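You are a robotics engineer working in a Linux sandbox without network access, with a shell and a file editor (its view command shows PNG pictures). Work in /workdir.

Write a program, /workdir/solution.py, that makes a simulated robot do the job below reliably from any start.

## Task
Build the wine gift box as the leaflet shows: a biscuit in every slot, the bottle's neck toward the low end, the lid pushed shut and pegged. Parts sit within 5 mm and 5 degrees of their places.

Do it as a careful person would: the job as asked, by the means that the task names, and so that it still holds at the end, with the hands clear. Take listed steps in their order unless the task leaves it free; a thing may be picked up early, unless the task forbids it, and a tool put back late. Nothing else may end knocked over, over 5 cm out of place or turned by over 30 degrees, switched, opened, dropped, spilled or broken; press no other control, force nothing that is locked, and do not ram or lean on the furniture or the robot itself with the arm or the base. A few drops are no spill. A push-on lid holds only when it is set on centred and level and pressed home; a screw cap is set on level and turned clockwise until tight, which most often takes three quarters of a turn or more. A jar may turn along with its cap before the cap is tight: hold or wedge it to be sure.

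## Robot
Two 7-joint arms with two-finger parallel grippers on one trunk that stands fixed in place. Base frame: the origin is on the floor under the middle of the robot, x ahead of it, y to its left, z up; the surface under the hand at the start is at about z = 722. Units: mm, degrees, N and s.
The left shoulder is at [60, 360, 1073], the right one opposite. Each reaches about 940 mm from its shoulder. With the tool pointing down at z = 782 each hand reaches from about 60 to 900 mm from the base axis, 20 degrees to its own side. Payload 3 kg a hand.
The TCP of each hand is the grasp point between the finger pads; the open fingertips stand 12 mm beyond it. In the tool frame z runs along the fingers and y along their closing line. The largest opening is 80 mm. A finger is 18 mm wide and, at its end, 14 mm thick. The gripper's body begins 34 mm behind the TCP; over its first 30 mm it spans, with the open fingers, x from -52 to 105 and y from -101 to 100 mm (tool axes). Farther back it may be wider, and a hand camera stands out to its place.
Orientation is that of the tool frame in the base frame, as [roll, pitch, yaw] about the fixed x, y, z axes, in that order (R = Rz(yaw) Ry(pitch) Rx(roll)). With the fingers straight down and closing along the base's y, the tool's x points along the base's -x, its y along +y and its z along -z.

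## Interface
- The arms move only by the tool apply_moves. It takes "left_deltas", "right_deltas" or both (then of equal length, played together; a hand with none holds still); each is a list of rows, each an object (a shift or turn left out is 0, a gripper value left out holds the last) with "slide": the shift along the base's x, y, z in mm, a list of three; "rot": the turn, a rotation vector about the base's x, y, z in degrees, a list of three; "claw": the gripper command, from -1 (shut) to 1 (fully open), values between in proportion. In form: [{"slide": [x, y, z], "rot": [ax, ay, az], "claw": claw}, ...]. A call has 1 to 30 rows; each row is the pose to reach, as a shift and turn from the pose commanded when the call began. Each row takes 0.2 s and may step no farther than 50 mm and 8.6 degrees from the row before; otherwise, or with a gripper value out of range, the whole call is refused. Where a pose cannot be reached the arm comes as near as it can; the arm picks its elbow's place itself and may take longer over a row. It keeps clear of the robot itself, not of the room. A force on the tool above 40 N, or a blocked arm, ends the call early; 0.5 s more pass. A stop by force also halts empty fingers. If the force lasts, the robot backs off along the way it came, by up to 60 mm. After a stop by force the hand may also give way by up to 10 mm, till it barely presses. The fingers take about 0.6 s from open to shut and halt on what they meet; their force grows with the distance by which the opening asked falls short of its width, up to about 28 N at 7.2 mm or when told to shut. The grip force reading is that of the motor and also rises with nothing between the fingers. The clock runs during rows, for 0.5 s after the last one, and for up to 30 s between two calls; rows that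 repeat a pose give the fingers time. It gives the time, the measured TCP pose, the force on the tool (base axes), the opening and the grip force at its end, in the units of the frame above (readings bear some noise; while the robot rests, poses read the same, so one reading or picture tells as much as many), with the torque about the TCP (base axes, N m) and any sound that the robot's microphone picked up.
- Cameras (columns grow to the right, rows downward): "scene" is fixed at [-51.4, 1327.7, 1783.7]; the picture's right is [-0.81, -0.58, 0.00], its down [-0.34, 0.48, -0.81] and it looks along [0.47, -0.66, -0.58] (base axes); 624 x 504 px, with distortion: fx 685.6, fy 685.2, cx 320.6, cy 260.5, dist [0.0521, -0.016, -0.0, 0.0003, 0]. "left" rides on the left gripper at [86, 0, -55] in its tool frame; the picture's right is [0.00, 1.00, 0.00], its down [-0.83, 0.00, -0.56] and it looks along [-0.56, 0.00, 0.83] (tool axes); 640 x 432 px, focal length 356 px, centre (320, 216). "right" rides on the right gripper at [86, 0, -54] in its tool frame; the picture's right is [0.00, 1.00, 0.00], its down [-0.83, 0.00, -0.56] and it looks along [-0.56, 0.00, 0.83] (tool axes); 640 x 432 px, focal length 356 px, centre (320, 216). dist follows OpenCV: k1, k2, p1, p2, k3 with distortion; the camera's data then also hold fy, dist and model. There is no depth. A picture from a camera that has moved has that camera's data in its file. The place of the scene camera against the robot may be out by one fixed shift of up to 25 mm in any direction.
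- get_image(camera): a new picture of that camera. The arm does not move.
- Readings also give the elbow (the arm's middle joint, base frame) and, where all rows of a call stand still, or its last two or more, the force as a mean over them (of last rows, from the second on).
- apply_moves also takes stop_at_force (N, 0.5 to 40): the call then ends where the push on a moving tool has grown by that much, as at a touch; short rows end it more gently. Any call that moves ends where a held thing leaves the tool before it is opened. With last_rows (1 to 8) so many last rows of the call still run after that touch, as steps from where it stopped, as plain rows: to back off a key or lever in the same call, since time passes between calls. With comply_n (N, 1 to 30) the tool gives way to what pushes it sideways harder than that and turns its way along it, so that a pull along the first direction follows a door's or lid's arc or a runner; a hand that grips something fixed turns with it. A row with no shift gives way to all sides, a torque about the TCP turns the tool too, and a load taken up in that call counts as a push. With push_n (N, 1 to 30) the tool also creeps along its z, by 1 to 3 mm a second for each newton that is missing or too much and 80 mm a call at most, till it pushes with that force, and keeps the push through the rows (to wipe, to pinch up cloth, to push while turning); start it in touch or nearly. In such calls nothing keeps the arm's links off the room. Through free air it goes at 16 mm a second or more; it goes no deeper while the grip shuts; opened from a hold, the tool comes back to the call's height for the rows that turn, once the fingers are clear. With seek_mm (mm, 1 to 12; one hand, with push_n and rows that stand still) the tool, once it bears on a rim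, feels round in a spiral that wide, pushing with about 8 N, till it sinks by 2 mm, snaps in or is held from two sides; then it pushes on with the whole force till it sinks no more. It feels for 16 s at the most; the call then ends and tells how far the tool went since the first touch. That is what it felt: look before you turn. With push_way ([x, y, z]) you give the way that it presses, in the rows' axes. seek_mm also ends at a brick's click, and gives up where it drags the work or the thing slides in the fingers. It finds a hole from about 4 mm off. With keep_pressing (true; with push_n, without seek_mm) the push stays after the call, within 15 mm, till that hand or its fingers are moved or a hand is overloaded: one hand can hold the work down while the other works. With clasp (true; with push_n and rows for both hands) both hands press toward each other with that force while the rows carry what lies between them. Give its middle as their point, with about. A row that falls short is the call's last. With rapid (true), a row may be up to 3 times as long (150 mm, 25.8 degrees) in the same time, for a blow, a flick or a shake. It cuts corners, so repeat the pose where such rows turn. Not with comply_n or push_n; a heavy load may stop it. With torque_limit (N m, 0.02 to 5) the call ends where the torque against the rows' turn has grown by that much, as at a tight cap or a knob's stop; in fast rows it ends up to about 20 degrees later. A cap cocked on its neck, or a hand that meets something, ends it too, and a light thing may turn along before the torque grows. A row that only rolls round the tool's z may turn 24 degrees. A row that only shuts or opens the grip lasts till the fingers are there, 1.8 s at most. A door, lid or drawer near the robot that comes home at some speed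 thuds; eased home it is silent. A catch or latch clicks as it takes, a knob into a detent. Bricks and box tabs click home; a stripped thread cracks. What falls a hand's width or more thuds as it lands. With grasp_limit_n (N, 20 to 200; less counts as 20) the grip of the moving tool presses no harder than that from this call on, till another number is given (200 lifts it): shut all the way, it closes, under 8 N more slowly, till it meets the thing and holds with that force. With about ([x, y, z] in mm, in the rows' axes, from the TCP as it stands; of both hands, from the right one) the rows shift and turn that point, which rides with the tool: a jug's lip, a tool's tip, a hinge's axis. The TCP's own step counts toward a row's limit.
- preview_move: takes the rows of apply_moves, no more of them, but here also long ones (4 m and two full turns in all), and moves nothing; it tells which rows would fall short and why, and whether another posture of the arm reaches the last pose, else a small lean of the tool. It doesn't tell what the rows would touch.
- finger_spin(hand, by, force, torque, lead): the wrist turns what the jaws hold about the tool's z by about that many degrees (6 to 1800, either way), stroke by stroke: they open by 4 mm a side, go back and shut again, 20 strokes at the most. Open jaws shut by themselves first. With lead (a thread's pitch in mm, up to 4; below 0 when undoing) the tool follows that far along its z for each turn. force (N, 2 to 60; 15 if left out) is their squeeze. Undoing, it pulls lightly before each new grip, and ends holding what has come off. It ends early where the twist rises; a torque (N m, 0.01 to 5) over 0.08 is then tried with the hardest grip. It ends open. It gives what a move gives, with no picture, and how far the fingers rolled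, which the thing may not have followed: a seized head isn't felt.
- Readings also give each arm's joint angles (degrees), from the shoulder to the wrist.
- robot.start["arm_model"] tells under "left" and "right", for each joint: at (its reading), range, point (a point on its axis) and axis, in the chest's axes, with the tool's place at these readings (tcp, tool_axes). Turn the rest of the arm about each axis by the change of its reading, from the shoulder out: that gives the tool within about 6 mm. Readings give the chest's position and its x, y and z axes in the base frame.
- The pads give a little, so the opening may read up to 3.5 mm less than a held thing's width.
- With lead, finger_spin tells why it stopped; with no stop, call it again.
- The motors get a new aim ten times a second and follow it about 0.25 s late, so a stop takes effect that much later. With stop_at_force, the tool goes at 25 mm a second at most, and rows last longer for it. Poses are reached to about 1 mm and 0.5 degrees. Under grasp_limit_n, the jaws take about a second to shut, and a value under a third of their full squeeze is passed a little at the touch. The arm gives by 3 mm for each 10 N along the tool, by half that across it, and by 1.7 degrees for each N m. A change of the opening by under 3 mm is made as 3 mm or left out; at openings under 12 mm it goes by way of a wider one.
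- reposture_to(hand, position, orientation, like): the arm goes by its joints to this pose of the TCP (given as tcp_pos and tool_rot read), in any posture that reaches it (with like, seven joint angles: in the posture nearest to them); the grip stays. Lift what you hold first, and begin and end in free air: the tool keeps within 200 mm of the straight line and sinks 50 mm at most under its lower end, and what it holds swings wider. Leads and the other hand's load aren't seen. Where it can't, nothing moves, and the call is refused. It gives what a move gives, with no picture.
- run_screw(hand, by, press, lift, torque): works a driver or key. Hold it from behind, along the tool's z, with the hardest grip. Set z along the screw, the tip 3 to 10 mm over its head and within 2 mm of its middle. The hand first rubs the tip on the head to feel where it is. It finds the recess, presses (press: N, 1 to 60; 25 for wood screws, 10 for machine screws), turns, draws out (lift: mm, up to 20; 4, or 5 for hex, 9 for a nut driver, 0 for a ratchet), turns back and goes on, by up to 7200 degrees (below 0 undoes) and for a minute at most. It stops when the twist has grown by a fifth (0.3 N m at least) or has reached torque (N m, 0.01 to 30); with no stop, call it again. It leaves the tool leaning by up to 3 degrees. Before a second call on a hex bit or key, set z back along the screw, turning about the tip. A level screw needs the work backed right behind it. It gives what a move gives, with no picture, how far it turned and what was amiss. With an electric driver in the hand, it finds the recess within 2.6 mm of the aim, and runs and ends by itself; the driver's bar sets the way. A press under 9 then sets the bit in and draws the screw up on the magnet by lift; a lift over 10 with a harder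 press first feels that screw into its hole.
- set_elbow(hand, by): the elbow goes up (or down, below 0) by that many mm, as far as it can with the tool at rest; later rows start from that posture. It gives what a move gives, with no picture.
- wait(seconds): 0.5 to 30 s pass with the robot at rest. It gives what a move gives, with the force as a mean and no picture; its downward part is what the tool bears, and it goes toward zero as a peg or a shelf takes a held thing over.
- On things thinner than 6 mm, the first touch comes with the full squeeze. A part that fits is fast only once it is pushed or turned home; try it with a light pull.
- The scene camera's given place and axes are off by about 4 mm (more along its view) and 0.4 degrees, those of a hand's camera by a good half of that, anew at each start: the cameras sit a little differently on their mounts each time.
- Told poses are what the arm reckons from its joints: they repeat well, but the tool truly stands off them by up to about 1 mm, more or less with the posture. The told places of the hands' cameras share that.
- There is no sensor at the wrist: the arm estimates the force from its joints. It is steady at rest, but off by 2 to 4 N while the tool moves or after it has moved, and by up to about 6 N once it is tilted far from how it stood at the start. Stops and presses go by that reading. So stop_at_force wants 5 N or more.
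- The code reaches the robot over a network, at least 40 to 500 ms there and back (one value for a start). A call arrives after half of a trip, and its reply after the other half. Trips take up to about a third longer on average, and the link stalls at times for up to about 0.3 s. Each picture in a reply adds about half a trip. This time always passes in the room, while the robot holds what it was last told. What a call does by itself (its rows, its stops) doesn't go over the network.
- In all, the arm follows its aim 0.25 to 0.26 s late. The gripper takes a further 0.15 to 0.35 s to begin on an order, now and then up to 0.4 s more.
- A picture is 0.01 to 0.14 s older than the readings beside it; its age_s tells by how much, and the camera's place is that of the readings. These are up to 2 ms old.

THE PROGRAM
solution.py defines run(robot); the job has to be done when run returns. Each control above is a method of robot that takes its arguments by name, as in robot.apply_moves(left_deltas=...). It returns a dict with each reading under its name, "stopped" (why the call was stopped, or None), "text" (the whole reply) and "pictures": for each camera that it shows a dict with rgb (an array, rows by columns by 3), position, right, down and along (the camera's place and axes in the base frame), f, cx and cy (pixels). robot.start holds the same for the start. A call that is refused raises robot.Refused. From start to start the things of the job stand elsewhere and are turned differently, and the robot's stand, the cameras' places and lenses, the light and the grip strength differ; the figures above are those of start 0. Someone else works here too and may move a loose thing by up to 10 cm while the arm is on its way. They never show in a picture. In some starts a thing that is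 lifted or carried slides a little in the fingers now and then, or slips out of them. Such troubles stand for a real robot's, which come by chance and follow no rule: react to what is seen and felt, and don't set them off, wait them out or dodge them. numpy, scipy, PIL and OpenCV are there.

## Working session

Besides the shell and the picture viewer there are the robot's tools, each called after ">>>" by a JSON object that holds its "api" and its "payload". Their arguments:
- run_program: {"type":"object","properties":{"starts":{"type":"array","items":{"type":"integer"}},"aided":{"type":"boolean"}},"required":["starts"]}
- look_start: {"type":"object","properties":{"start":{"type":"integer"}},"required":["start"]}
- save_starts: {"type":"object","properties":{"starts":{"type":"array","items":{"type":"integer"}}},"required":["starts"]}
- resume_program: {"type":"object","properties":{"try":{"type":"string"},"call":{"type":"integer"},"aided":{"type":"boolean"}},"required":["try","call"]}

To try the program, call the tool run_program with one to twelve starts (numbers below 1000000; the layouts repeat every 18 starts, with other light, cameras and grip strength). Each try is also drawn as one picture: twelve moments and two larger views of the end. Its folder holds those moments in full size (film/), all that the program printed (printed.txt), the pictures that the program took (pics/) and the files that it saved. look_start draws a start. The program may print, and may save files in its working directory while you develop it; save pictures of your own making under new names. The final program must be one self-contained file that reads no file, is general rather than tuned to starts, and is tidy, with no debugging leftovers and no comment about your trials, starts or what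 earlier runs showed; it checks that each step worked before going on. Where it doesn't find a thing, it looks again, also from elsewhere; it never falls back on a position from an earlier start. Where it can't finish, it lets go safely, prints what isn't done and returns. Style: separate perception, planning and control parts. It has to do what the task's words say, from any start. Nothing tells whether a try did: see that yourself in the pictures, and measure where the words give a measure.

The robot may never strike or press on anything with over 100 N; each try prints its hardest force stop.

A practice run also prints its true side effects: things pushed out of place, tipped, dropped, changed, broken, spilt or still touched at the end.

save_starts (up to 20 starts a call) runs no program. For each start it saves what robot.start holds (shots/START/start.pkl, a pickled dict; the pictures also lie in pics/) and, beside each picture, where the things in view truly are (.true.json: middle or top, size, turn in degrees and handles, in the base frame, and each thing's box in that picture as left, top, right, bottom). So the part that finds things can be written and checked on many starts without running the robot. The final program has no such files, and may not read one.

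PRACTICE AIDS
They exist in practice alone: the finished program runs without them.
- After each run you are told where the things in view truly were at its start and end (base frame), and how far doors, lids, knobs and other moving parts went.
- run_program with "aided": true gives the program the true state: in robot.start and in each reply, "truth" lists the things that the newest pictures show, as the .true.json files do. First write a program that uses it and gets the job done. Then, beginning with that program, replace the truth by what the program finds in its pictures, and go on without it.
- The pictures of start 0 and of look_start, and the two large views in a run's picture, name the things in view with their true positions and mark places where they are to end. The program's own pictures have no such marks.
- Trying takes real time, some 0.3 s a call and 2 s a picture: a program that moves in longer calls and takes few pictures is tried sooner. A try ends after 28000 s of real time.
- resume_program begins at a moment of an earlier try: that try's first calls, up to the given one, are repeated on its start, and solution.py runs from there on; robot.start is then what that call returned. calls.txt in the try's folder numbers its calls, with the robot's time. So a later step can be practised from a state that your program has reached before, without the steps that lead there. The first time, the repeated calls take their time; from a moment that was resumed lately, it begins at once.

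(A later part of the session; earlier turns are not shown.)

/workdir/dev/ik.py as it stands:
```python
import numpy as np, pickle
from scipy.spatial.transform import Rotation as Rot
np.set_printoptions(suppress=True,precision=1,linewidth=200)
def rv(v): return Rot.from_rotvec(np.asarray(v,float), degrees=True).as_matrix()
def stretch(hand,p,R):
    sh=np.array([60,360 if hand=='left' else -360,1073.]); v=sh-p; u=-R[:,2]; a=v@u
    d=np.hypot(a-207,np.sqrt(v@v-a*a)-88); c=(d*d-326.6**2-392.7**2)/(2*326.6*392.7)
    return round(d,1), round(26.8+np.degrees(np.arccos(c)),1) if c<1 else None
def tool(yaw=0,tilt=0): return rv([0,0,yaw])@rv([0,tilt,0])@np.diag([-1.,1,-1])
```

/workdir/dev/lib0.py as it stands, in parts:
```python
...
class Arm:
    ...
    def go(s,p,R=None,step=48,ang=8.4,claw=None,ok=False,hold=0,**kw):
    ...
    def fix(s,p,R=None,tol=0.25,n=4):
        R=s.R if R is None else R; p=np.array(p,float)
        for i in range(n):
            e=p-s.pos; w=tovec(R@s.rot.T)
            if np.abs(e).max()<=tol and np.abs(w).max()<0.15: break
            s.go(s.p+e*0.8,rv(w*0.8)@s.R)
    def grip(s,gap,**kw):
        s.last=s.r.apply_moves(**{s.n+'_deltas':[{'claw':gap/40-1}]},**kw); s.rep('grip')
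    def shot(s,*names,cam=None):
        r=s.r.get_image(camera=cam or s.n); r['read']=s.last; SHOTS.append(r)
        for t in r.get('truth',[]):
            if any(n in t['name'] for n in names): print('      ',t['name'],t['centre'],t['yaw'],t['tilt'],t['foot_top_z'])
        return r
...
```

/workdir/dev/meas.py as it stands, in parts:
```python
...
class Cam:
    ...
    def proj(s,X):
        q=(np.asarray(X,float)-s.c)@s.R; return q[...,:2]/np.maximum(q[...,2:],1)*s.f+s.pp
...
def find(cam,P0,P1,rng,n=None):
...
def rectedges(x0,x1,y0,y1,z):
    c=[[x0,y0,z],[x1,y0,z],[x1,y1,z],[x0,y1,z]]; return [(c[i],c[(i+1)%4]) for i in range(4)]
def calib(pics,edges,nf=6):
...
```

View /tmp/a.png

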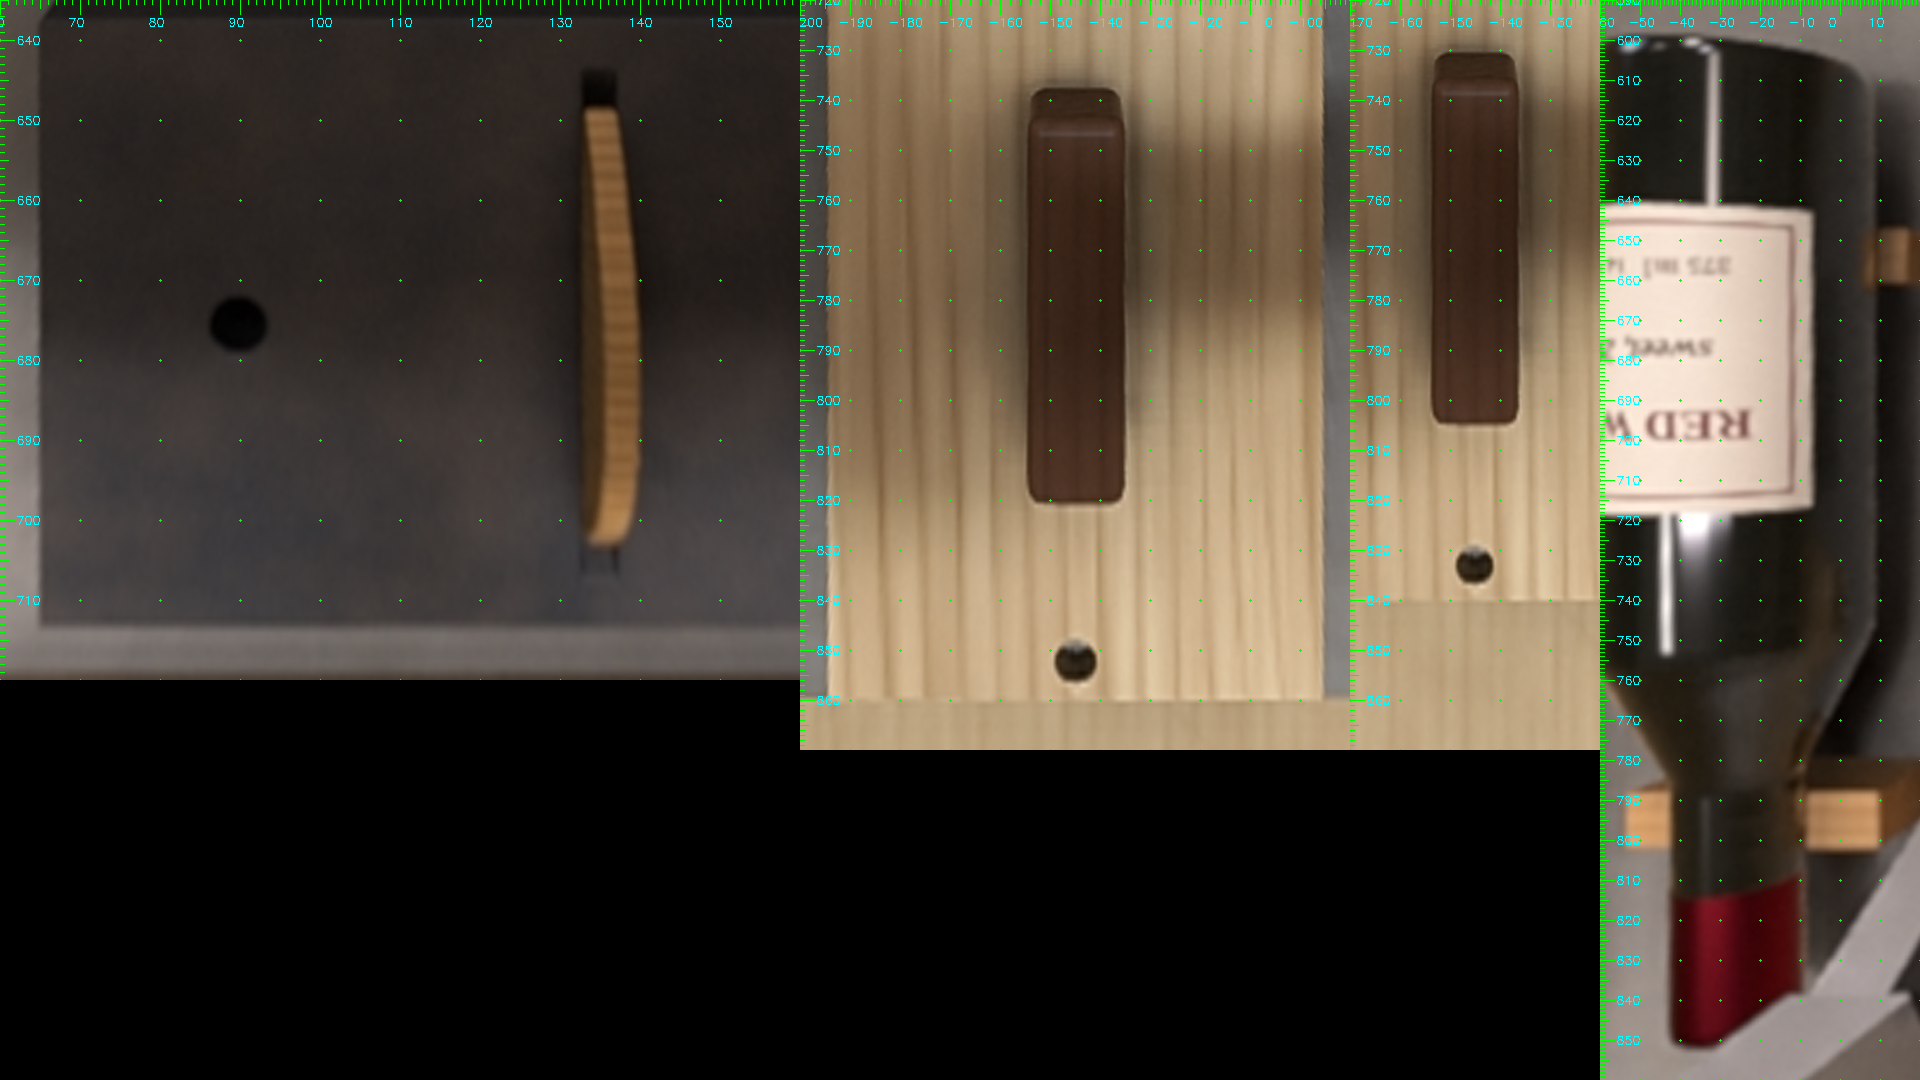

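```bash
cd /workdir
cat dev/lib0.py > solution.py; cat >> solution.py <<'EOF'
def pick(L,y):
    L.go([675,y,800],tool(),claw=-0.55); L.go([675,y,763.5],step=15); L.grip(0); L.go([675,y,800],step=15)
def main(robot,L,Rr):
    Rr.go([480,-250,1000],tool())
    for p,R in [([680,200,1000],tool(0,25)),([760,190,900],tool(0,10)),([760,190,900],tool(0,-20)),([760,160,860],tool(45,0)),([790,170,900],tool(85,5)),([770,220,880],tool(-45,0)),([780,220,900],tool(-90,10)),([760,200,900],tool(-150,0)),([770,200,860],tool(-90,0)),([740,190,830],tool(0,0))]:
        L.go(p,R); L.shot()
    pick(L,237)
    L.go([746.5,275,800],tool(90))
    for off in (1.5,1.0,0.6,-1.5,-1.0,-0.6):
        L.go([746.5+off,275,781],tool(90)); L.fix([746.5+off,275,781],tool(90),tol=0.2,n=3); print('OFF',off); 
        if abs(off)==1: L.shot()
        L.go(L.p-[0,0,9],step=3,stop_at_force=6)
        L.go(L.p+[0,0,10],step=5)
    L.go([748.5,275,779],tool(90))
    L.go(L.p,hold=1,push_n=8,seek_mm=4); print(L.last['text']); L.shot('biscuit','bottom')
    L.grip(16); L.go(L.p+[0,0,35],step=15); L.shot()
    pick(L,203)
    L.go([746.5,105,800],tool(80))
    L.go([745.0,105,779],tool(90),ok=True)
    L.go(L.p,hold=1,push_n=8,seek_mm=4); print(L.last['text']); L.shot('biscuit','bottom')
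    L.grip(16); L.go(L.p+[0,0,120],step=25)
    L.go([725,384,900],tool(0),claw=0); L.go([725,384,814],step=25); L.grip(0); L.go([725,384,900],step=25)
    L.go([745,190,900],tool(-90)); L.go([745,190,850],step=20); L.shot('side','bottom')
    for off in (1.5,0.8,-1.5,-0.8,0):
        L.go([745+off,190,848],tool(-90)); L.fix([745+off,190,848],tool(-90),tol=0.2,n=3); print('OFF',off)
        L.go(L.p-[0,0,10],step=3,stop_at_force=6)
        L.go(L.p+[0,0,11],step=5)
    L.go([747,190,846],tool(-90))
    L.go(L.p,hold=1,push_n=8,seek_mm=4); print(L.last['text']); L.shot('side','bottom')
    L.grip(30); L.go(L.p+[0,0,60],step=20); L.shot('side','bottom')
EOF
```

```text
(no output)
```

>>> {"api": "run_program", "payload": {"starts": [1,2], "aided": true}}

```text
start 1: the program ran to its end; ended at 86 s after 69 calls; force stops 0; side effects: none; picture: runs/006_start1/film.png
truly, at the start (base frame, mm): beech biscuit middle [675.0, 305.0, 749.0], turned 0.0 degrees; beech biscuit middle [675.0, 271.0, 749.0], turned 0.0 degrees; beech biscuit middle [675.0, 237.0, 749.0], turned 0.0 degrees; beech biscuit middle [675.0, 203.0, 749.0], turned 0.0 degrees; beech biscuit middle [675.0, 169.0, 749.0], turned 0.0 degrees; beech biscuit middle [675.0, 135.0, 749.0], turned 0.0 degrees; trimmed box side middle [725.0, 384.0, 779.0], turned 0.0 degrees; trimmed box side middle [725.0, 439.0, 779.0], turned 0.0 degrees; tall box end middle [650.0, 498.0, 779.0], turned 0.0 degrees; low box end middle [800.0, 498.0, 771.0], turned 0.0 degrees; walnut body yoke middle [650.0, 555.0, 754.0], turned 0.0 degrees; walnut neck yoke middle [800.0, 555.0, 761.0], turned 0.0 degrees; small wine bottle middle [725.0, -25.0, 769.0], turned 0.0 degrees; thin pine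 lid middle [725.0, -145.0, 759.0], turned 0.0 degrees; red lid peg middle [569.0, 295.0, 750.0], turned 144.0 degrees
truly, at the end (base frame, mm): beech biscuit middle [675.0, 305.0, 749.0], turned 0.0 degrees; beech biscuit middle [675.0, 271.0, 749.0], turned 0.0 degrees; beech biscuit middle [749.0, 276.0, 751.0], turned 90.0 degrees; beech biscuit middle [675.0, 203.0, 749.0], turned 0.0 degrees; beech biscuit middle [675.0, 169.0, 749.0], turned 0.0 degrees; beech biscuit middle [675.0, 135.0, 749.0], turned 0.0 degrees; trimmed box side middle [725.0, 384.0, 779.0], turned 0.0 degrees; trimmed box side middle [725.0, 439.0, 779.0], turned 0.0 degrees; tall box end middle [650.0, 498.0, 779.0], turned 0.0 degrees; low box end middle [800.0, 498.0, 771.0], turned 0.0 degrees; walnut body yoke middle [650.0, 555.0, 754.0], turned 0.0 degrees; walnut neck yoke middle [800.0, 555.0, 761.0], turned 0.0 degrees; small wine bottle middle [725.0, -25.0, 769.0], turned 0.0 degrees; thin pine lid middle [725.0, -145.0, 759.0], turned 0.0 degrees; red lid peg middle [569.0, 295.0, 750.0], turned 144.0 degrees; gift box parts board middle [725.0, 190.0, 743.0], turned -90.0 degrees
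, -0.4, -0.7] gap 3.3 24.8 q4 90.2 q7 89.6  
left go t 82.2 at [748.6 274.9 764.8] err [  0.1  -0.1 -14.2] [ 0.1 -0.3  0.5] F [0.8, 0.0, 6.5] gap 3.3 24.7 q4 89.7 q7 89.9  
time: 82.2
left_tcp_pos: [748.6, 274.9, 764.8]
left_tool_rot: [-179.7, 0.1, -89.5]
left_wrist_force: [0.8, 0.0, 6.5]
left_mean force: [-0.67, -0.67, 7.3]
left_torque: [0.01, 0.02, -0.12]
left_finger_gap: 3.3
left_finger_force: 24.7
left_joint angles: [17.0, 50.9, -11.5, 89.7, 13.6, 40.5, 89.9]
left_elbow: [348.1, 289.0, 1210.0]
right_tcp_pos: [480.0, -250.2, 999.8]
right_tool_rot: [-180.0, 0.1, 180.0]
right_wrist_force: [-3.3, 0.7, -0.7]
right_mean force: [-2.54, 0.59, 0.13]
right_torque: [0.11, -0.16, -0.25]
right_finger_gap: 79.9
right_finger_force: 0.1
right_joint angles: [21.4, -14.0, -6.8, 145.5, -2.2, 48.4, 16.3]
right_elbow: [66.0, -368.0, 1399.0]
left joints allow a turn about the tool's z of: [330.0, -40.0]
the left tool went since the first touch: [0.0, 0.1, -0.7]
chest position: [-0.2, -0.1, 1073.0]
chest axes: [[1.0, 0.0, 0.0002], [0.0, 1.0, 0.0001], [-0.0002, -0.0001, 1.0]]
       beech biscuit [675.0, 305.0, 749.0] 0.0 2 [737.0, 762.0]
       beech biscuit [675.0, 271.0, 749.0] 0.0 2 [737.0, 762.0]
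       beech biscuit [749.0, 276.0, 751.0] 90.0 3 [738.0, 764.0]
       beech biscuit [675.0, 203.0, 749.0] 0.0 2 [737.0, 762.0]
       beech biscuit [675.0, 169.0, 749.0] 0.0 2 [737.0, 762.0]
       beech biscuit [675.0, 135.0, 749.0] 0.0 2 [737.0, 762.0]
left grip t 84.4 at [748.5 275.  764.8] err [-0.1  0.1  0. ] [0. 0. 0.] F [0.2, 0.1, -0.9] gap 16.3 0.1 q4 89.8 q7 89.8  
left go t 85.6 at [747.1 275.8 795.1] err [-1.5  0.9 -4.7] [-0.3  0.4 -0.6] F [-0.3, 0.9, -0.2] gap 16.3 0.1 q4 91.2 q7 89.3  
time: 85.6
left_tcp_pos: [747.1, 275.8, 795.1]
left_tool_rot: [179.9, -0.2, -90.1]
left_wrist_force: [-0.3, 0.9, -0.2]
left_torque: [-0.02, 0.06, -0.06]
left_finger_gap: 16.3
left_finger_force: 0.1
left_joint angles: [17.2, 47.2, -11.9, 91.2, 13.1, 43.1, 89.3]
left_elbow: [339.0, 292.1, 1228.7]
right_tcp_pos: [480.2, -250.1, 999.7]
right_tool_rot: [-180.0, 0.1, 180.0]
right_wrist_force: [-3.3, 0.2, -0.6]
right_torque: [0.12, -0.15, -0.25]
right_finger_gap: 79.9
right_finger_force: 0.0
right_joint angles: [21.4, -14.0, -6.8, 145.5, -2.2, 48.4, 16.3]
right_elbow: [66.0, -368.0, 1399.0]
left joints allow a turn about the tool's z of: [330.0, -40.0]
chest position: [0.1, -0.0, 1073.0]
chest axes: [[1.0, 0.0, -0.0001], [0.0, 1.0, 0.0], [0.0001, 0.0, 1.0]]
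STOPPED
real 120.62429618835449

start 2: the program ran to its end; ended at 81 s after 64 calls; force stops 0; side effects: none; picture: runs/006_start2/film.png
truly, at the start (base frame, mm): beech biscuit middle [675.0, 305.0, 749.0], turned 0.0 degrees; beech biscuit middle [675.0, 271.0, 749.0], turned 0.0 degrees; beech biscuit middle [675.0, 237.0, 749.0], turned 0.0 degrees; beech biscuit middle [675.0, 203.0, 749.0], turned 0.0 degrees; beech biscuit middle [675.0, 169.0, 749.0], turned 0.0 degrees; beech biscuit middle [675.0, 135.0, 749.0], turned 0.0 degrees; trimmed box side middle [725.0, 384.0, 779.0], turned 0.0 degrees; trimmed box side middle [725.0, 439.0, 779.0], turned 0.0 degrees; tall box end middle [650.0, 498.0, 779.0], turned 0.0 degrees; low box end middle [800.0, 498.0, 771.0], turned 0.0 degrees; walnut body yoke middle [650.0, 555.0, 754.0], turned 0.0 degrees; walnut neck yoke middle [800.0, 555.0, 761.0], turned 0.0 degrees; small wine bottle middle [725.0, -25.0, 769.0], turned 0.0 degrees; thin pine lid middle [725.0, -145.0, 759.0], turned 0.0 degrees; red lid peg middle [883.0, 151.0, 750.0], turned 0.0 degrees
truly, at the end (base frame, mm): beech biscuit middle [675.0, 305.0, 749.0], turned 0.0 degrees; beech biscuit middle [675.0, 271.0, 749.0], turned 0.0 degrees; beech biscuit middle [749.0, 277.0, 751.0], turned 90.0 degrees; beech biscuit middle [675.0, 203.0, 749.0], turned 0.0 degrees; beech biscuit middle [675.0, 169.0, 749.0], turned 0.0 degrees; beech biscuit middle [675.0, 135.0, 749.0], turned 0.0 degrees; trimmed box side middle [725.0, 383.0, 779.0], turned 0.0 degrees; trimmed box side middle [725.0, 438.0, 779.0], turned 0.0 degrees; tall box end middle [650.0, 498.0, 779.0], turned 0.0 degrees; low box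 end middle [800.0, 498.0, 771.0], turned 0.0 degrees; walnut body yoke middle [650.0, 555.0, 754.0], turned 0.0 degrees; walnut neck yoke middle [800.0, 555.0, 761.0], turned 0.0 degrees; small wine bottle middle [725.0, -25.0, 769.0], turned 0.0 degrees; thin pine lid middle [725.0, -145.0, 759.0], turned 0.0 degrees; red lid peg middle [883.0, 151.0, 750.0], turned 0.0 degrees; gift box parts board middle [725.0, 190.0, 743.0], turned -90.0 degrees
 -1.6, 0.9] gap 3.0 33.8 q4 90.2 q7 88.9  
left go t 78.3 at [748.7 276.  765. ] err [  0.2   1.  -14. ] [ 0.6 -0.2 -0.5] F [0.1, 2.1, 7.8] gap 3.0 34.0 q4 89.5 q7 88.4  
time: 78.3
left_tcp_pos: [748.7, 276.0, 765.0]
left_tool_rot: [-179.8, 0.6, -90.5]
left_wrist_force: [0.1, 2.1, 7.8]
left_mean force: [-0.2, -1.43, 8.57]
left_torque: [0.08, -0.14, 0.04]
left_finger_gap: 3.0
left_finger_force: 34.0
left_joint angles: [18.4, 51.2, -13.2, 89.5, 14.7, 41.0, 88.4]
left_elbow: [346.7, 283.9, 1208.0]
right_tcp_pos: [479.5, -249.9, 1000.0]
right_tool_rot: [180.0, -0.1, -180.0]
right_wrist_force: [0.4, -0.8, -0.3]
right_mean force: [0.21, -0.59, -0.65]
right_torque: [0.1, 0.05, -0.05]
right_finger_gap: 80.0
right_finger_force: 0.0
right_joint angles: [20.8, -14.0, -6.1, 145.4, -2.0, 48.7, 16.2]
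right_elbow: [66.0, -366.9, 1399.0]
left joints allow a turn about the tool's z of: [330.0, -40.0]
the left tool went since the first touch: [0.5, 0.7, -0.2]
chest position: [-0.3, -0.1, 1073.2]
chest axes: [[1.0, 0.0, 0.0002], [0.0, 1.0, 0.0001], [-0.0002, -0.0001, 1.0]]
       beech biscuit [675.0, 305.0, 749.0] 0.0 2 [737.0, 762.0]
       beech biscuit [675.0, 271.0, 749.0] 0.0 2 [737.0, 762.0]
       beech biscuit [749.0, 276.0, 751.0] 90.0 2 [739.0, 764.0]
       beech biscuit [675.0, 203.0, 749.0] 0.0 2 [737.0, 762.0]
       beech biscuit [675.0, 169.0, 749.0] 0.0 2 [737.0, 762.0]
       beech biscuit [675.0, 135.0, 749.0] 0.0 2 [737.0, 762.0]
left grip t 80.0 at [748.6 275.9 765. ] err [-0.1 -0.1  0. ] [0. 0. 0.] F [0.0, -0.9, -0.3] gap 16.0 0.1 q4 89.6 q7 88.4  
left go t 81.4 at [746.4 274.4 796.4] err [-2.3 -1.6 -3.6] [-0.3  0.2  0.6] F [-0.3, -1.5, 0.9] gap 16.0 0.0 q4 91.3 q7 89.0  
time: 81.4
left_tcp_pos: [746.4, 274.4, 796.4]
left_tool_rot: [180.0, 0.3, -89.9]
left_wrist_force: [-0.3, -1.5, 0.9]
left_torque: [0.11, -0.29, 0.02]
left_finger_gap: 16.0
left_finger_force: 0.0
left_joint angles: [19.1, 47.3, -13.9, 91.3, 14.4, 43.3, 89.0]
left_elbow: [337.1, 285.1, 1228.0]
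right_tcp_pos: [479.6, -249.9, 1000.0]
right_tool_rot: [180.0, -0.1, -180.0]
right_wrist_force: [0.1, -0.7, -0.2]
right_torque: [0.06, 0.03, -0.04]
right_finger_gap: 80.0
right_finger_force: 0.0
right_joint angles: [20.8, -14.0, -6.1, 145.4, -2.0, 48.7, 16.1]
right_elbow: [66.0, -366.9, 1399.0]
left joints allow a turn about the tool's z of: [330.0, -40.0]
chest position: [-0.2, -0.0, 1073.2]
chest axes: [[1.0, 0.0, 0.0001], [0.0, 1.0, 0.0], [-0.0001, 0.0, 1.0]]
STOPPED
real 119.20586013793945
```

```bash
cd /workdir; for s in 1 2; do grep -E '^(OFF|left go)' runs/006_start$s/printed.txt | grep -B1 -A1 --no-group-separator OFF | cut -c1-150 ; done
cat > /tmp/t.py <<'EOF'
import sys; sys.path.insert(0,'dev')
from meas import *
import copy
E=rectedges(739,861,47,333,752)
for st in (1,2):
    S=pickle.load(open(f'runs/006_start{st}/shots.pkl','rb'))[:10]
    A=[];B=[]
    for s in S:
        p=s['pictures']['left']; r=s['read']; R=Rot.from_euler('xyz',r['left_tool_rot'],degrees=True).as_matrix()
        q=dict(p); q['position']=r['left_tcp_pos']+R@[86,0,-54.5]; A.append(p); B.append(q)
        print(np.array(r['left_tcp_pos']),p['position']-q['position'])
    for name,P in (('told',A),('tcp',B)):
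        print(name); d=calib(P,E)
        for p in P:
            M=[find(Cam(p,d),a,b,4) for a,b in E]; M=[m for m in M if len(m[0])]; c=Cam(p,d)
            def res(x):
                return np.concatenate([((c.proj((X-[800,190,752])@Rot.from_rotvec([0,0,x[3]],degrees=True).as_matrix().T+[800,190,752]+x[:3])-uv)*n).sum(1) for X,uv,n in M])
            x=least_squares(res,np.zeros(4),loss='cauchy',f_scale=.3).x; print('   ',x,round(np.median(np.abs(res(x))),2))
EOF
python3 /tmp/t.py
```

```text
left go t 34.5 at [747.7 275.5 781.1] err [-0.06  0.34  0.02] [-0.1 -0.1  0. ] F [-0.9, 0.2, -0.1] gap 3.3 25.4 q4 91.1 q7 89.6  
OFF 1.5
left go t 35.7 at [747.7 275.2 777.7] err [-0.06  0.04  5.62] [-0.1 -0.1  0. ] F [-0.8, 0.3, -0.6] gap 3.3 25.2 q4 90.9 q7 89.6 stopped in row 3 (left
left go t 39.8 at [747.1 274.7 781.1] err [ 0.16 -0.14  0.42] [0.4 0.1 0. ] F [-0.5, 0.3, -1.1] gap 3.3 24.7 q4 91.0 q7 90.0  
OFF 1.0
left go t 41.1 at [747.  274.6 771.7] err [ 0.06 -0.24  0.02] [0.3 0.2 0. ] F [0.1, 0.2, -1.1] gap 3.3 25.1 q4 90.5 q7 89.9  
left go t 45.2 at [748.2 274.9 781.4] err [ 0.46 -0.18 -0.24] [ 0.2  0.4 -0. ] F [0.2, -0.5, -2.1] gap 3.3 25.7 q4 90.3 q7 89.7  
OFF 0.6
left go t 46.4 at [747.7 274.6 772.7] err [-0.04 -0.48  0.06] [ 0.2  0.4 -0. ] F [-0.7, -1.0, -0.9] gap 3.3 24.9 q4 90.0 q7 89.7  
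left go t 50.6 at [745.3 274.9 781.3] err [ 0.3  -0.02 -0.02] [0.4 0.1 0. ] F [-0.4, -0.4, -0.4] gap 3.3 25.0 q4 91.5 q7 90.0  
OFF -1.5
left go t 51.8 at [745.1 274.8 777.5] err [ 0.1  -0.12  5.18] [0.4 0.2 0. ] F [-0.4, -0.8, 0.9] gap 3.3 25.3 q4 91.4 q7 89.9 stopped in row 3 (left ha
left go t 55.9 at [745.1 274.8 781.1] err [-0.56  0.12  0.02] [-0.2  0.3  0. ] F [0.2, 0.1, -1.0] gap 3.3 25.1 q4 91.1 q7 89.7  
OFF -1.0
left go t 57.2 at [745.3 274.8 777.7] err [-0.36  0.12  5.62] [-0.2  0.3  0. ] F [0.8, 0.4, -0.7] gap 3.3 25.3 q4 90.9 q7 89.7 stopped in row 3 (left 
left go t 61.4 at [745.6 275.6 781.3] err [0.26 0.12 0.46] [-0.  -0.5  0. ] F [-0.4, 0.1, -1.4] gap 3.3 25.2 q4 91.6 q7 89.5  
OFF -0.6
left go t 62.5 at [745.4 275.5 777.6] err [0.06 0.02 5.76] [-0.  -0.4  0. ] F [-0.9, -0.1, -0.6] gap 3.3 25.1 q4 91.5 q7 89.5 stopped in row 3 (left h
left go t 32.8 at [747.9 275.2 780.9] err [0.06 0.2  0.38] [-0.2 -0.2  0.3] F [1.9, -2.2, 1.3] gap 3.0 33.9 q4 90.5 q7 88.6  
OFF 1.5
left go t 34.0 at [747.8 275.  777.4] err [-0.04  0.    5.88] [-0.2 -0.1  0.3] F [0.7, -2.8, 2.1] gap 3.0 33.8 q4 90.4 q7 88.6 stopped in row 3 (left 
left go t 38.1 at [747.5 274.9 780.9] err [ 0.   -0.42 -0.5 ] [ 0.1 -0.1 -0.1] F [1.7, -2.3, 1.5] gap 3.0 33.8 q4 90.6 q7 88.7  
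OFF 1.0
left go t 39.4 at [747.4 275.3 772.4] err [-0.1  -0.02 -0.  ] [ 0.1 -0.1 -0.1] F [-0.8, -2.1, 2.0] gap 3.0 33.5 q4 90.3 q7 88.5  
left go t 43.4 at [747.1 275.2 781. ] err [-0.24  0.04  0.24] [-0.1  0.1 -0. ] F [-0.1, -0.6, -0.4] gap 3.0 34.1 q4 90.8 q7 88.6  
OFF 0.6
left go t 44.6 at [747.6 275.1 771.8] err [ 0.26 -0.06  0.04] [-0.1  0.1 -0. ] F [-0.2, -0.4, 3.2] gap 3.0 33.7 q4 90.3 q7 88.5  
left go t 48.7 at [744.9 274.9 780.5] err [-0.02 -0.34 -0.18] [-0.1  0.1 -0. ] F [1.1, -2.9, 0.5] gap 3.0 34.2 q4 91.4 q7 88.6  
OFF -1.5
left go t 49.9 at [744.3 275.6 777.5] err [-0.62  0.36  5.82] [-0.1  0.1 -0. ] F [0.4, -2.2, 2.0] gap 3.0 34.1 q4 91.4 q7 88.5 stopped in row 3 (left 
left go t 53.9 at [745.3 275.1 781.1] err [0.04 0.02 0.02] [ 0.   0.  -0.3] F [-0.2, -1.6, 0.7] gap 3.0 34.0 q4 91.2 q7 88.5  
OFF -1.0
left go t 55.3 at [745.5 275.  777.3] err [ 0.24 -0.08  5.22] [ 0.   0.  -0.3] F [0.3, -0.8, 1.9] gap 3.0 33.9 q4 91.0 q7 88.5 stopped in row 3 (left 
left go t 57.0 at [745.9 275.  781. ] err [0. 0. 0.] [ 0.   0.  -0.1] F [-1.3, -2.2, 2.0] gap 3.0 34.1 q4 91.0 q7 88.5  
OFF -0.6
left go t 58.2 at [746.1 274.3 777.2] err [ 0.2 -0.7  5.2] [ 0.   0.  -0.1] F [-1.7, -1.6, 2.7] gap 3.0 34.0 q4 90.8 q7 88.5 stopped in row 3 (left ha
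[680.3 199.4 999.4] [ 0.36 -0.71  0.47]
[759.3 189.8 899.7] [ 0.33 -0.8   0.19]
[759.5 190.1 900. ] [ 0.11 -1.37  0.53]
[759.8 159.3 860.3] [ 0.15 -1.09  0.05]
[790.  170.5 900.1] [-0.12 -1.15  0.41]
[770.3 219.9 879.9] [ 0.21 -1.44  0.3 ]
[780.7 219.9 899.9] [-0.63 -2.01  0.06]
[760.3 199.9 900.6] [-0.29 -1.7   0.7 ]
[770.2 199.6 859.6] [ 0.15 -1.6   0.4 ]
[740.5 190.8 830.3] [ 0.2  -1.89  0.6 ]
told
calib [-3.22  0.85 -2.03 -0.09  0.5   0.09] 0.4988399244539476 926
    [-0.38 -0.23  0.71 -0.33] 0.15
    [-0.01  0.07 -0.12 -0.09] 0.1
    [ 0.12 -0.55 -0.06  0.08] 0.15
    [-0.47 -0.5  -0.15  0.15] 0.23
    [-1.23 -0.98  0.05  0.06] 0.1
    [-0.02 -1.49  0.75 -0.02] 0.16
    [-0.17 -1.91  0.55  0.04] 0.13
    [-0.35 -1.82  0.9   0.03] 0.14
    [-0.11 -1.66  0.81  0.11] 0.12
    [-0.05 -0.54  0.   -0.2 ] 0.17
tcp
calib [-1.67  1.73 -2.38  0.03  0.05 -0.08] 0.2925659192316047 963
    [-0.48 -0.38  0.09 -0.05] 0.12
    [-0.09 -0.23  0.04 -0.  ] 0.13
    [-0.08 -0.27 -0.    0.  ] 0.17
    [-0.42  0.26  0.18  0.15] 0.12
    [-0.63 -0.39  0.35  0.01] 0.08
    [-0.07 -0.73  0.27 -0.06] 0.14
    [-0.01 -0.1   0.57  0.01] 0.1
    [-0.59 -0.45  0.12  0.09] 0.11
    [-0.36 -0.55  0.45  0.01] 0.11
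    [ 0.09  0.41 -0.14 -0.04] 0.14
[679.9 200.  999.9] [ 1.06  0.49 -0.14]
[759.2 189.7 899.2] [0.51 1.4  0.26]
[759.5 189.8 900.1] [0.38 1.25 0.35]
[760.  159.6 860.2] [0.08 1.55 0.  ]
[789.3 169.4 900. ] [0.25 2.01 0.15]
[769.6 218.7 879.9] [0.51 1.39 0.2 ]
[779.7 220.  899.8] [ 0.01  0.83 -0.04]
[759.9 199.9 900.7] [-0.15  0.91 -0.05]
[769.  199.7 859.8] [0.4  1.01 0.45]
[740.  190.2 830.5] [0.59 1.56 0.2 ]
told
calib [ 2.34  0.28 -0.41 -0.1  -0.94 -0.29] 0.5684049521376744 847
    [-0.    0.57  0.53  0.55] 0.11
    [-0.09  0.92  0.62  0.13] 0.14
    [-0.33  0.26  0.2  -0.24] 0.2
    [-0.41  1.86  2.21 -0.02] 0.26
    [ 1.38  0.75  1.12 -0.14] 0.08
    [ 0.11  1.37 -0.1  -0.03] 0.24
    [-0.36  3.37 -0.21 -0.04] 0.11
    [     76.3  -177983.22       0.16     122.72] 0.11
    [ 0.27  3.03 -0.51 -0.23] 0.14
    [-0.21  0.82  0.58  0.2 ] 0.24
tcp
calib [ 1.14  0.55  0.03 -0.15 -0.59 -0.12] 0.5138003100523203 918
    [-0.66  1.07  0.85  0.31] 0.1
    [0.01 0.41 0.19 0.05] 0.11
    [-0.07 -0.01 -0.07 -0.22] 0.11
    [ 0.11  1.04  1.55 -0.06] 0.2
    [ 0.81  0.32  0.57 -0.14] 0.15
    [ 0.05  0.55 -0.16 -0.01] 0.16
    [ 0.    2.17 -0.12 -0.05] 0.09
    [ 0.02  1.85 -1.27  0.17] 0.11
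    [-0.01  1.63 -0.7  -0.18] 0.13
    [-0.22  0.02  0.24  0.01] 0.16
```

```bash
cd /workdir; ls; ls dev runs; cat dev/lib0.py
```

```text
dev
pics
runs
shots
solution.py
start0
dev:
ik.py
lib0.py
meas.py
mont.py

runs:
002_start3
003_start3
004_start3
005_start3
006_start1
006_start2
import numpy as np, pickle, json, time
from scipy.spatial.transform import Rotation as Rot
np.set_printoptions(suppress=True,precision=2,linewidth=200)
def rpy(r): return Rot.from_euler('xyz', r, degrees=True).as_matrix()
def rv(v): return Rot.from_rotvec(np.asarray(v,float), degrees=True).as_matrix()
def tovec(R): return Rot.from_matrix(R).as_rotvec(degrees=True)
DOWN=np.diag([-1.,1,-1])
def tool(yaw=0,tilt=0):
    return rv([0,0,yaw])@rv([0,tilt,0])@DOWN
def cam_pose(c,yaw,pitch):
    "tool pose for camera at c looking along yaw, pitch below the horizon"
    R=tool(yaw,pitch-55.8); return np.array(c,float)-R@[86,0,-54.5],R
class Stop(Exception): pass
SHOTS=[]
class Arm:
    def __init__(s,robot,name):
        s.r=robot; s.n=name; s.last=robot.start; s.sync()
    def sync(s):
        s.p=s.pos; s.R=s.rot
    @property
    def pos(s): return np.array(s.last[s.n+'_tcp_pos'],float)
    @property
    def rot(s): return rpy(s.last[s.n+'_tool_rot'])
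    def rep(s,what):
        l=s.last; n=s.n
        print(n,what,'t',l['time'],'at',s.pos,'err',s.pos-s.p,np.round(tovec(s.rot@s.R.T),1),'F',l[n+'_wrist_force'],'gap',l[n+'_finger_gap'],l[n+'_finger_force'],'q4',l[n+'_joint angles'][3],'q7',l[n+'_joint angles'][6],(l['stopped'] or '')[:200], l.get('sound',''))
    def go(s,p,R=None,step=48,ang=8.4,claw=None,ok=False,hold=0,**kw):
        R=s.R if R is None else R
        d=np.asarray(p,float)-s.p; w=tovec(R@s.R.T)
        n=max(1,int(np.ceil(max(np.linalg.norm(d)/step,np.linalg.norm(w)/ang))))
        if n>30-hold: n=30-hold
        rows=[{'slide':list(d*k/n),'rot':list(w*k/n)} for k in list(range(1,n+1))+[n]*hold]
        if claw is not None:
            for r in rows: r['claw']=claw
        s.last=s.r.apply_moves(**{s.n+'_deltas':rows},**kw)
        s.p=np.array(p,float); s.R=R
        s.rep('go')
        bad=np.linalg.norm(s.pos-s.p)>3 or np.linalg.norm(tovec(s.rot@R.T))>2
        if s.last['stopped'] or bad or 'push_n' in kw or 'comply_n' in kw:
            s.sync()
            if not (ok or kw): print(s.last['text']); raise Stop()
        return s.last
    def fix(s,p,R=None,tol=0.25,n=4):
        R=s.R if R is None else R; p=np.array(p,float)
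        for i in range(n):
            e=p-s.pos; w=tovec(R@s.rot.T)
            if np.abs(e).max()<=tol and np.abs(w).max()<0.15: break
            s.go(s.p+e*0.8,rv(w*0.8)@s.R)
    def grip(s,gap,**kw):
        s.last=s.r.apply_moves(**{s.n+'_deltas':[{'claw':gap/40-1}]},**kw); s.rep('grip')
    def shot(s,*names,cam=None):
        r=s.r.get_image(camera=cam or s.n); r['read']=s.last; SHOTS.append(r)
        for t in r.get('truth',[]):
            if any(n in t['name'] for n in names): print('      ',t['name'],t['centre'],t['yaw'],t['tilt'],t['foot_top_z'])
        return r
def run(robot):
    t0=time.time()
    try: main(robot,Arm(robot,'left'),Arm(robot,'right'))
    except Stop: print('STOPPED')
    finally:
        pickle.dump(SHOTS,open('shots.pkl','wb')); print('real',time.time()-t0)
```

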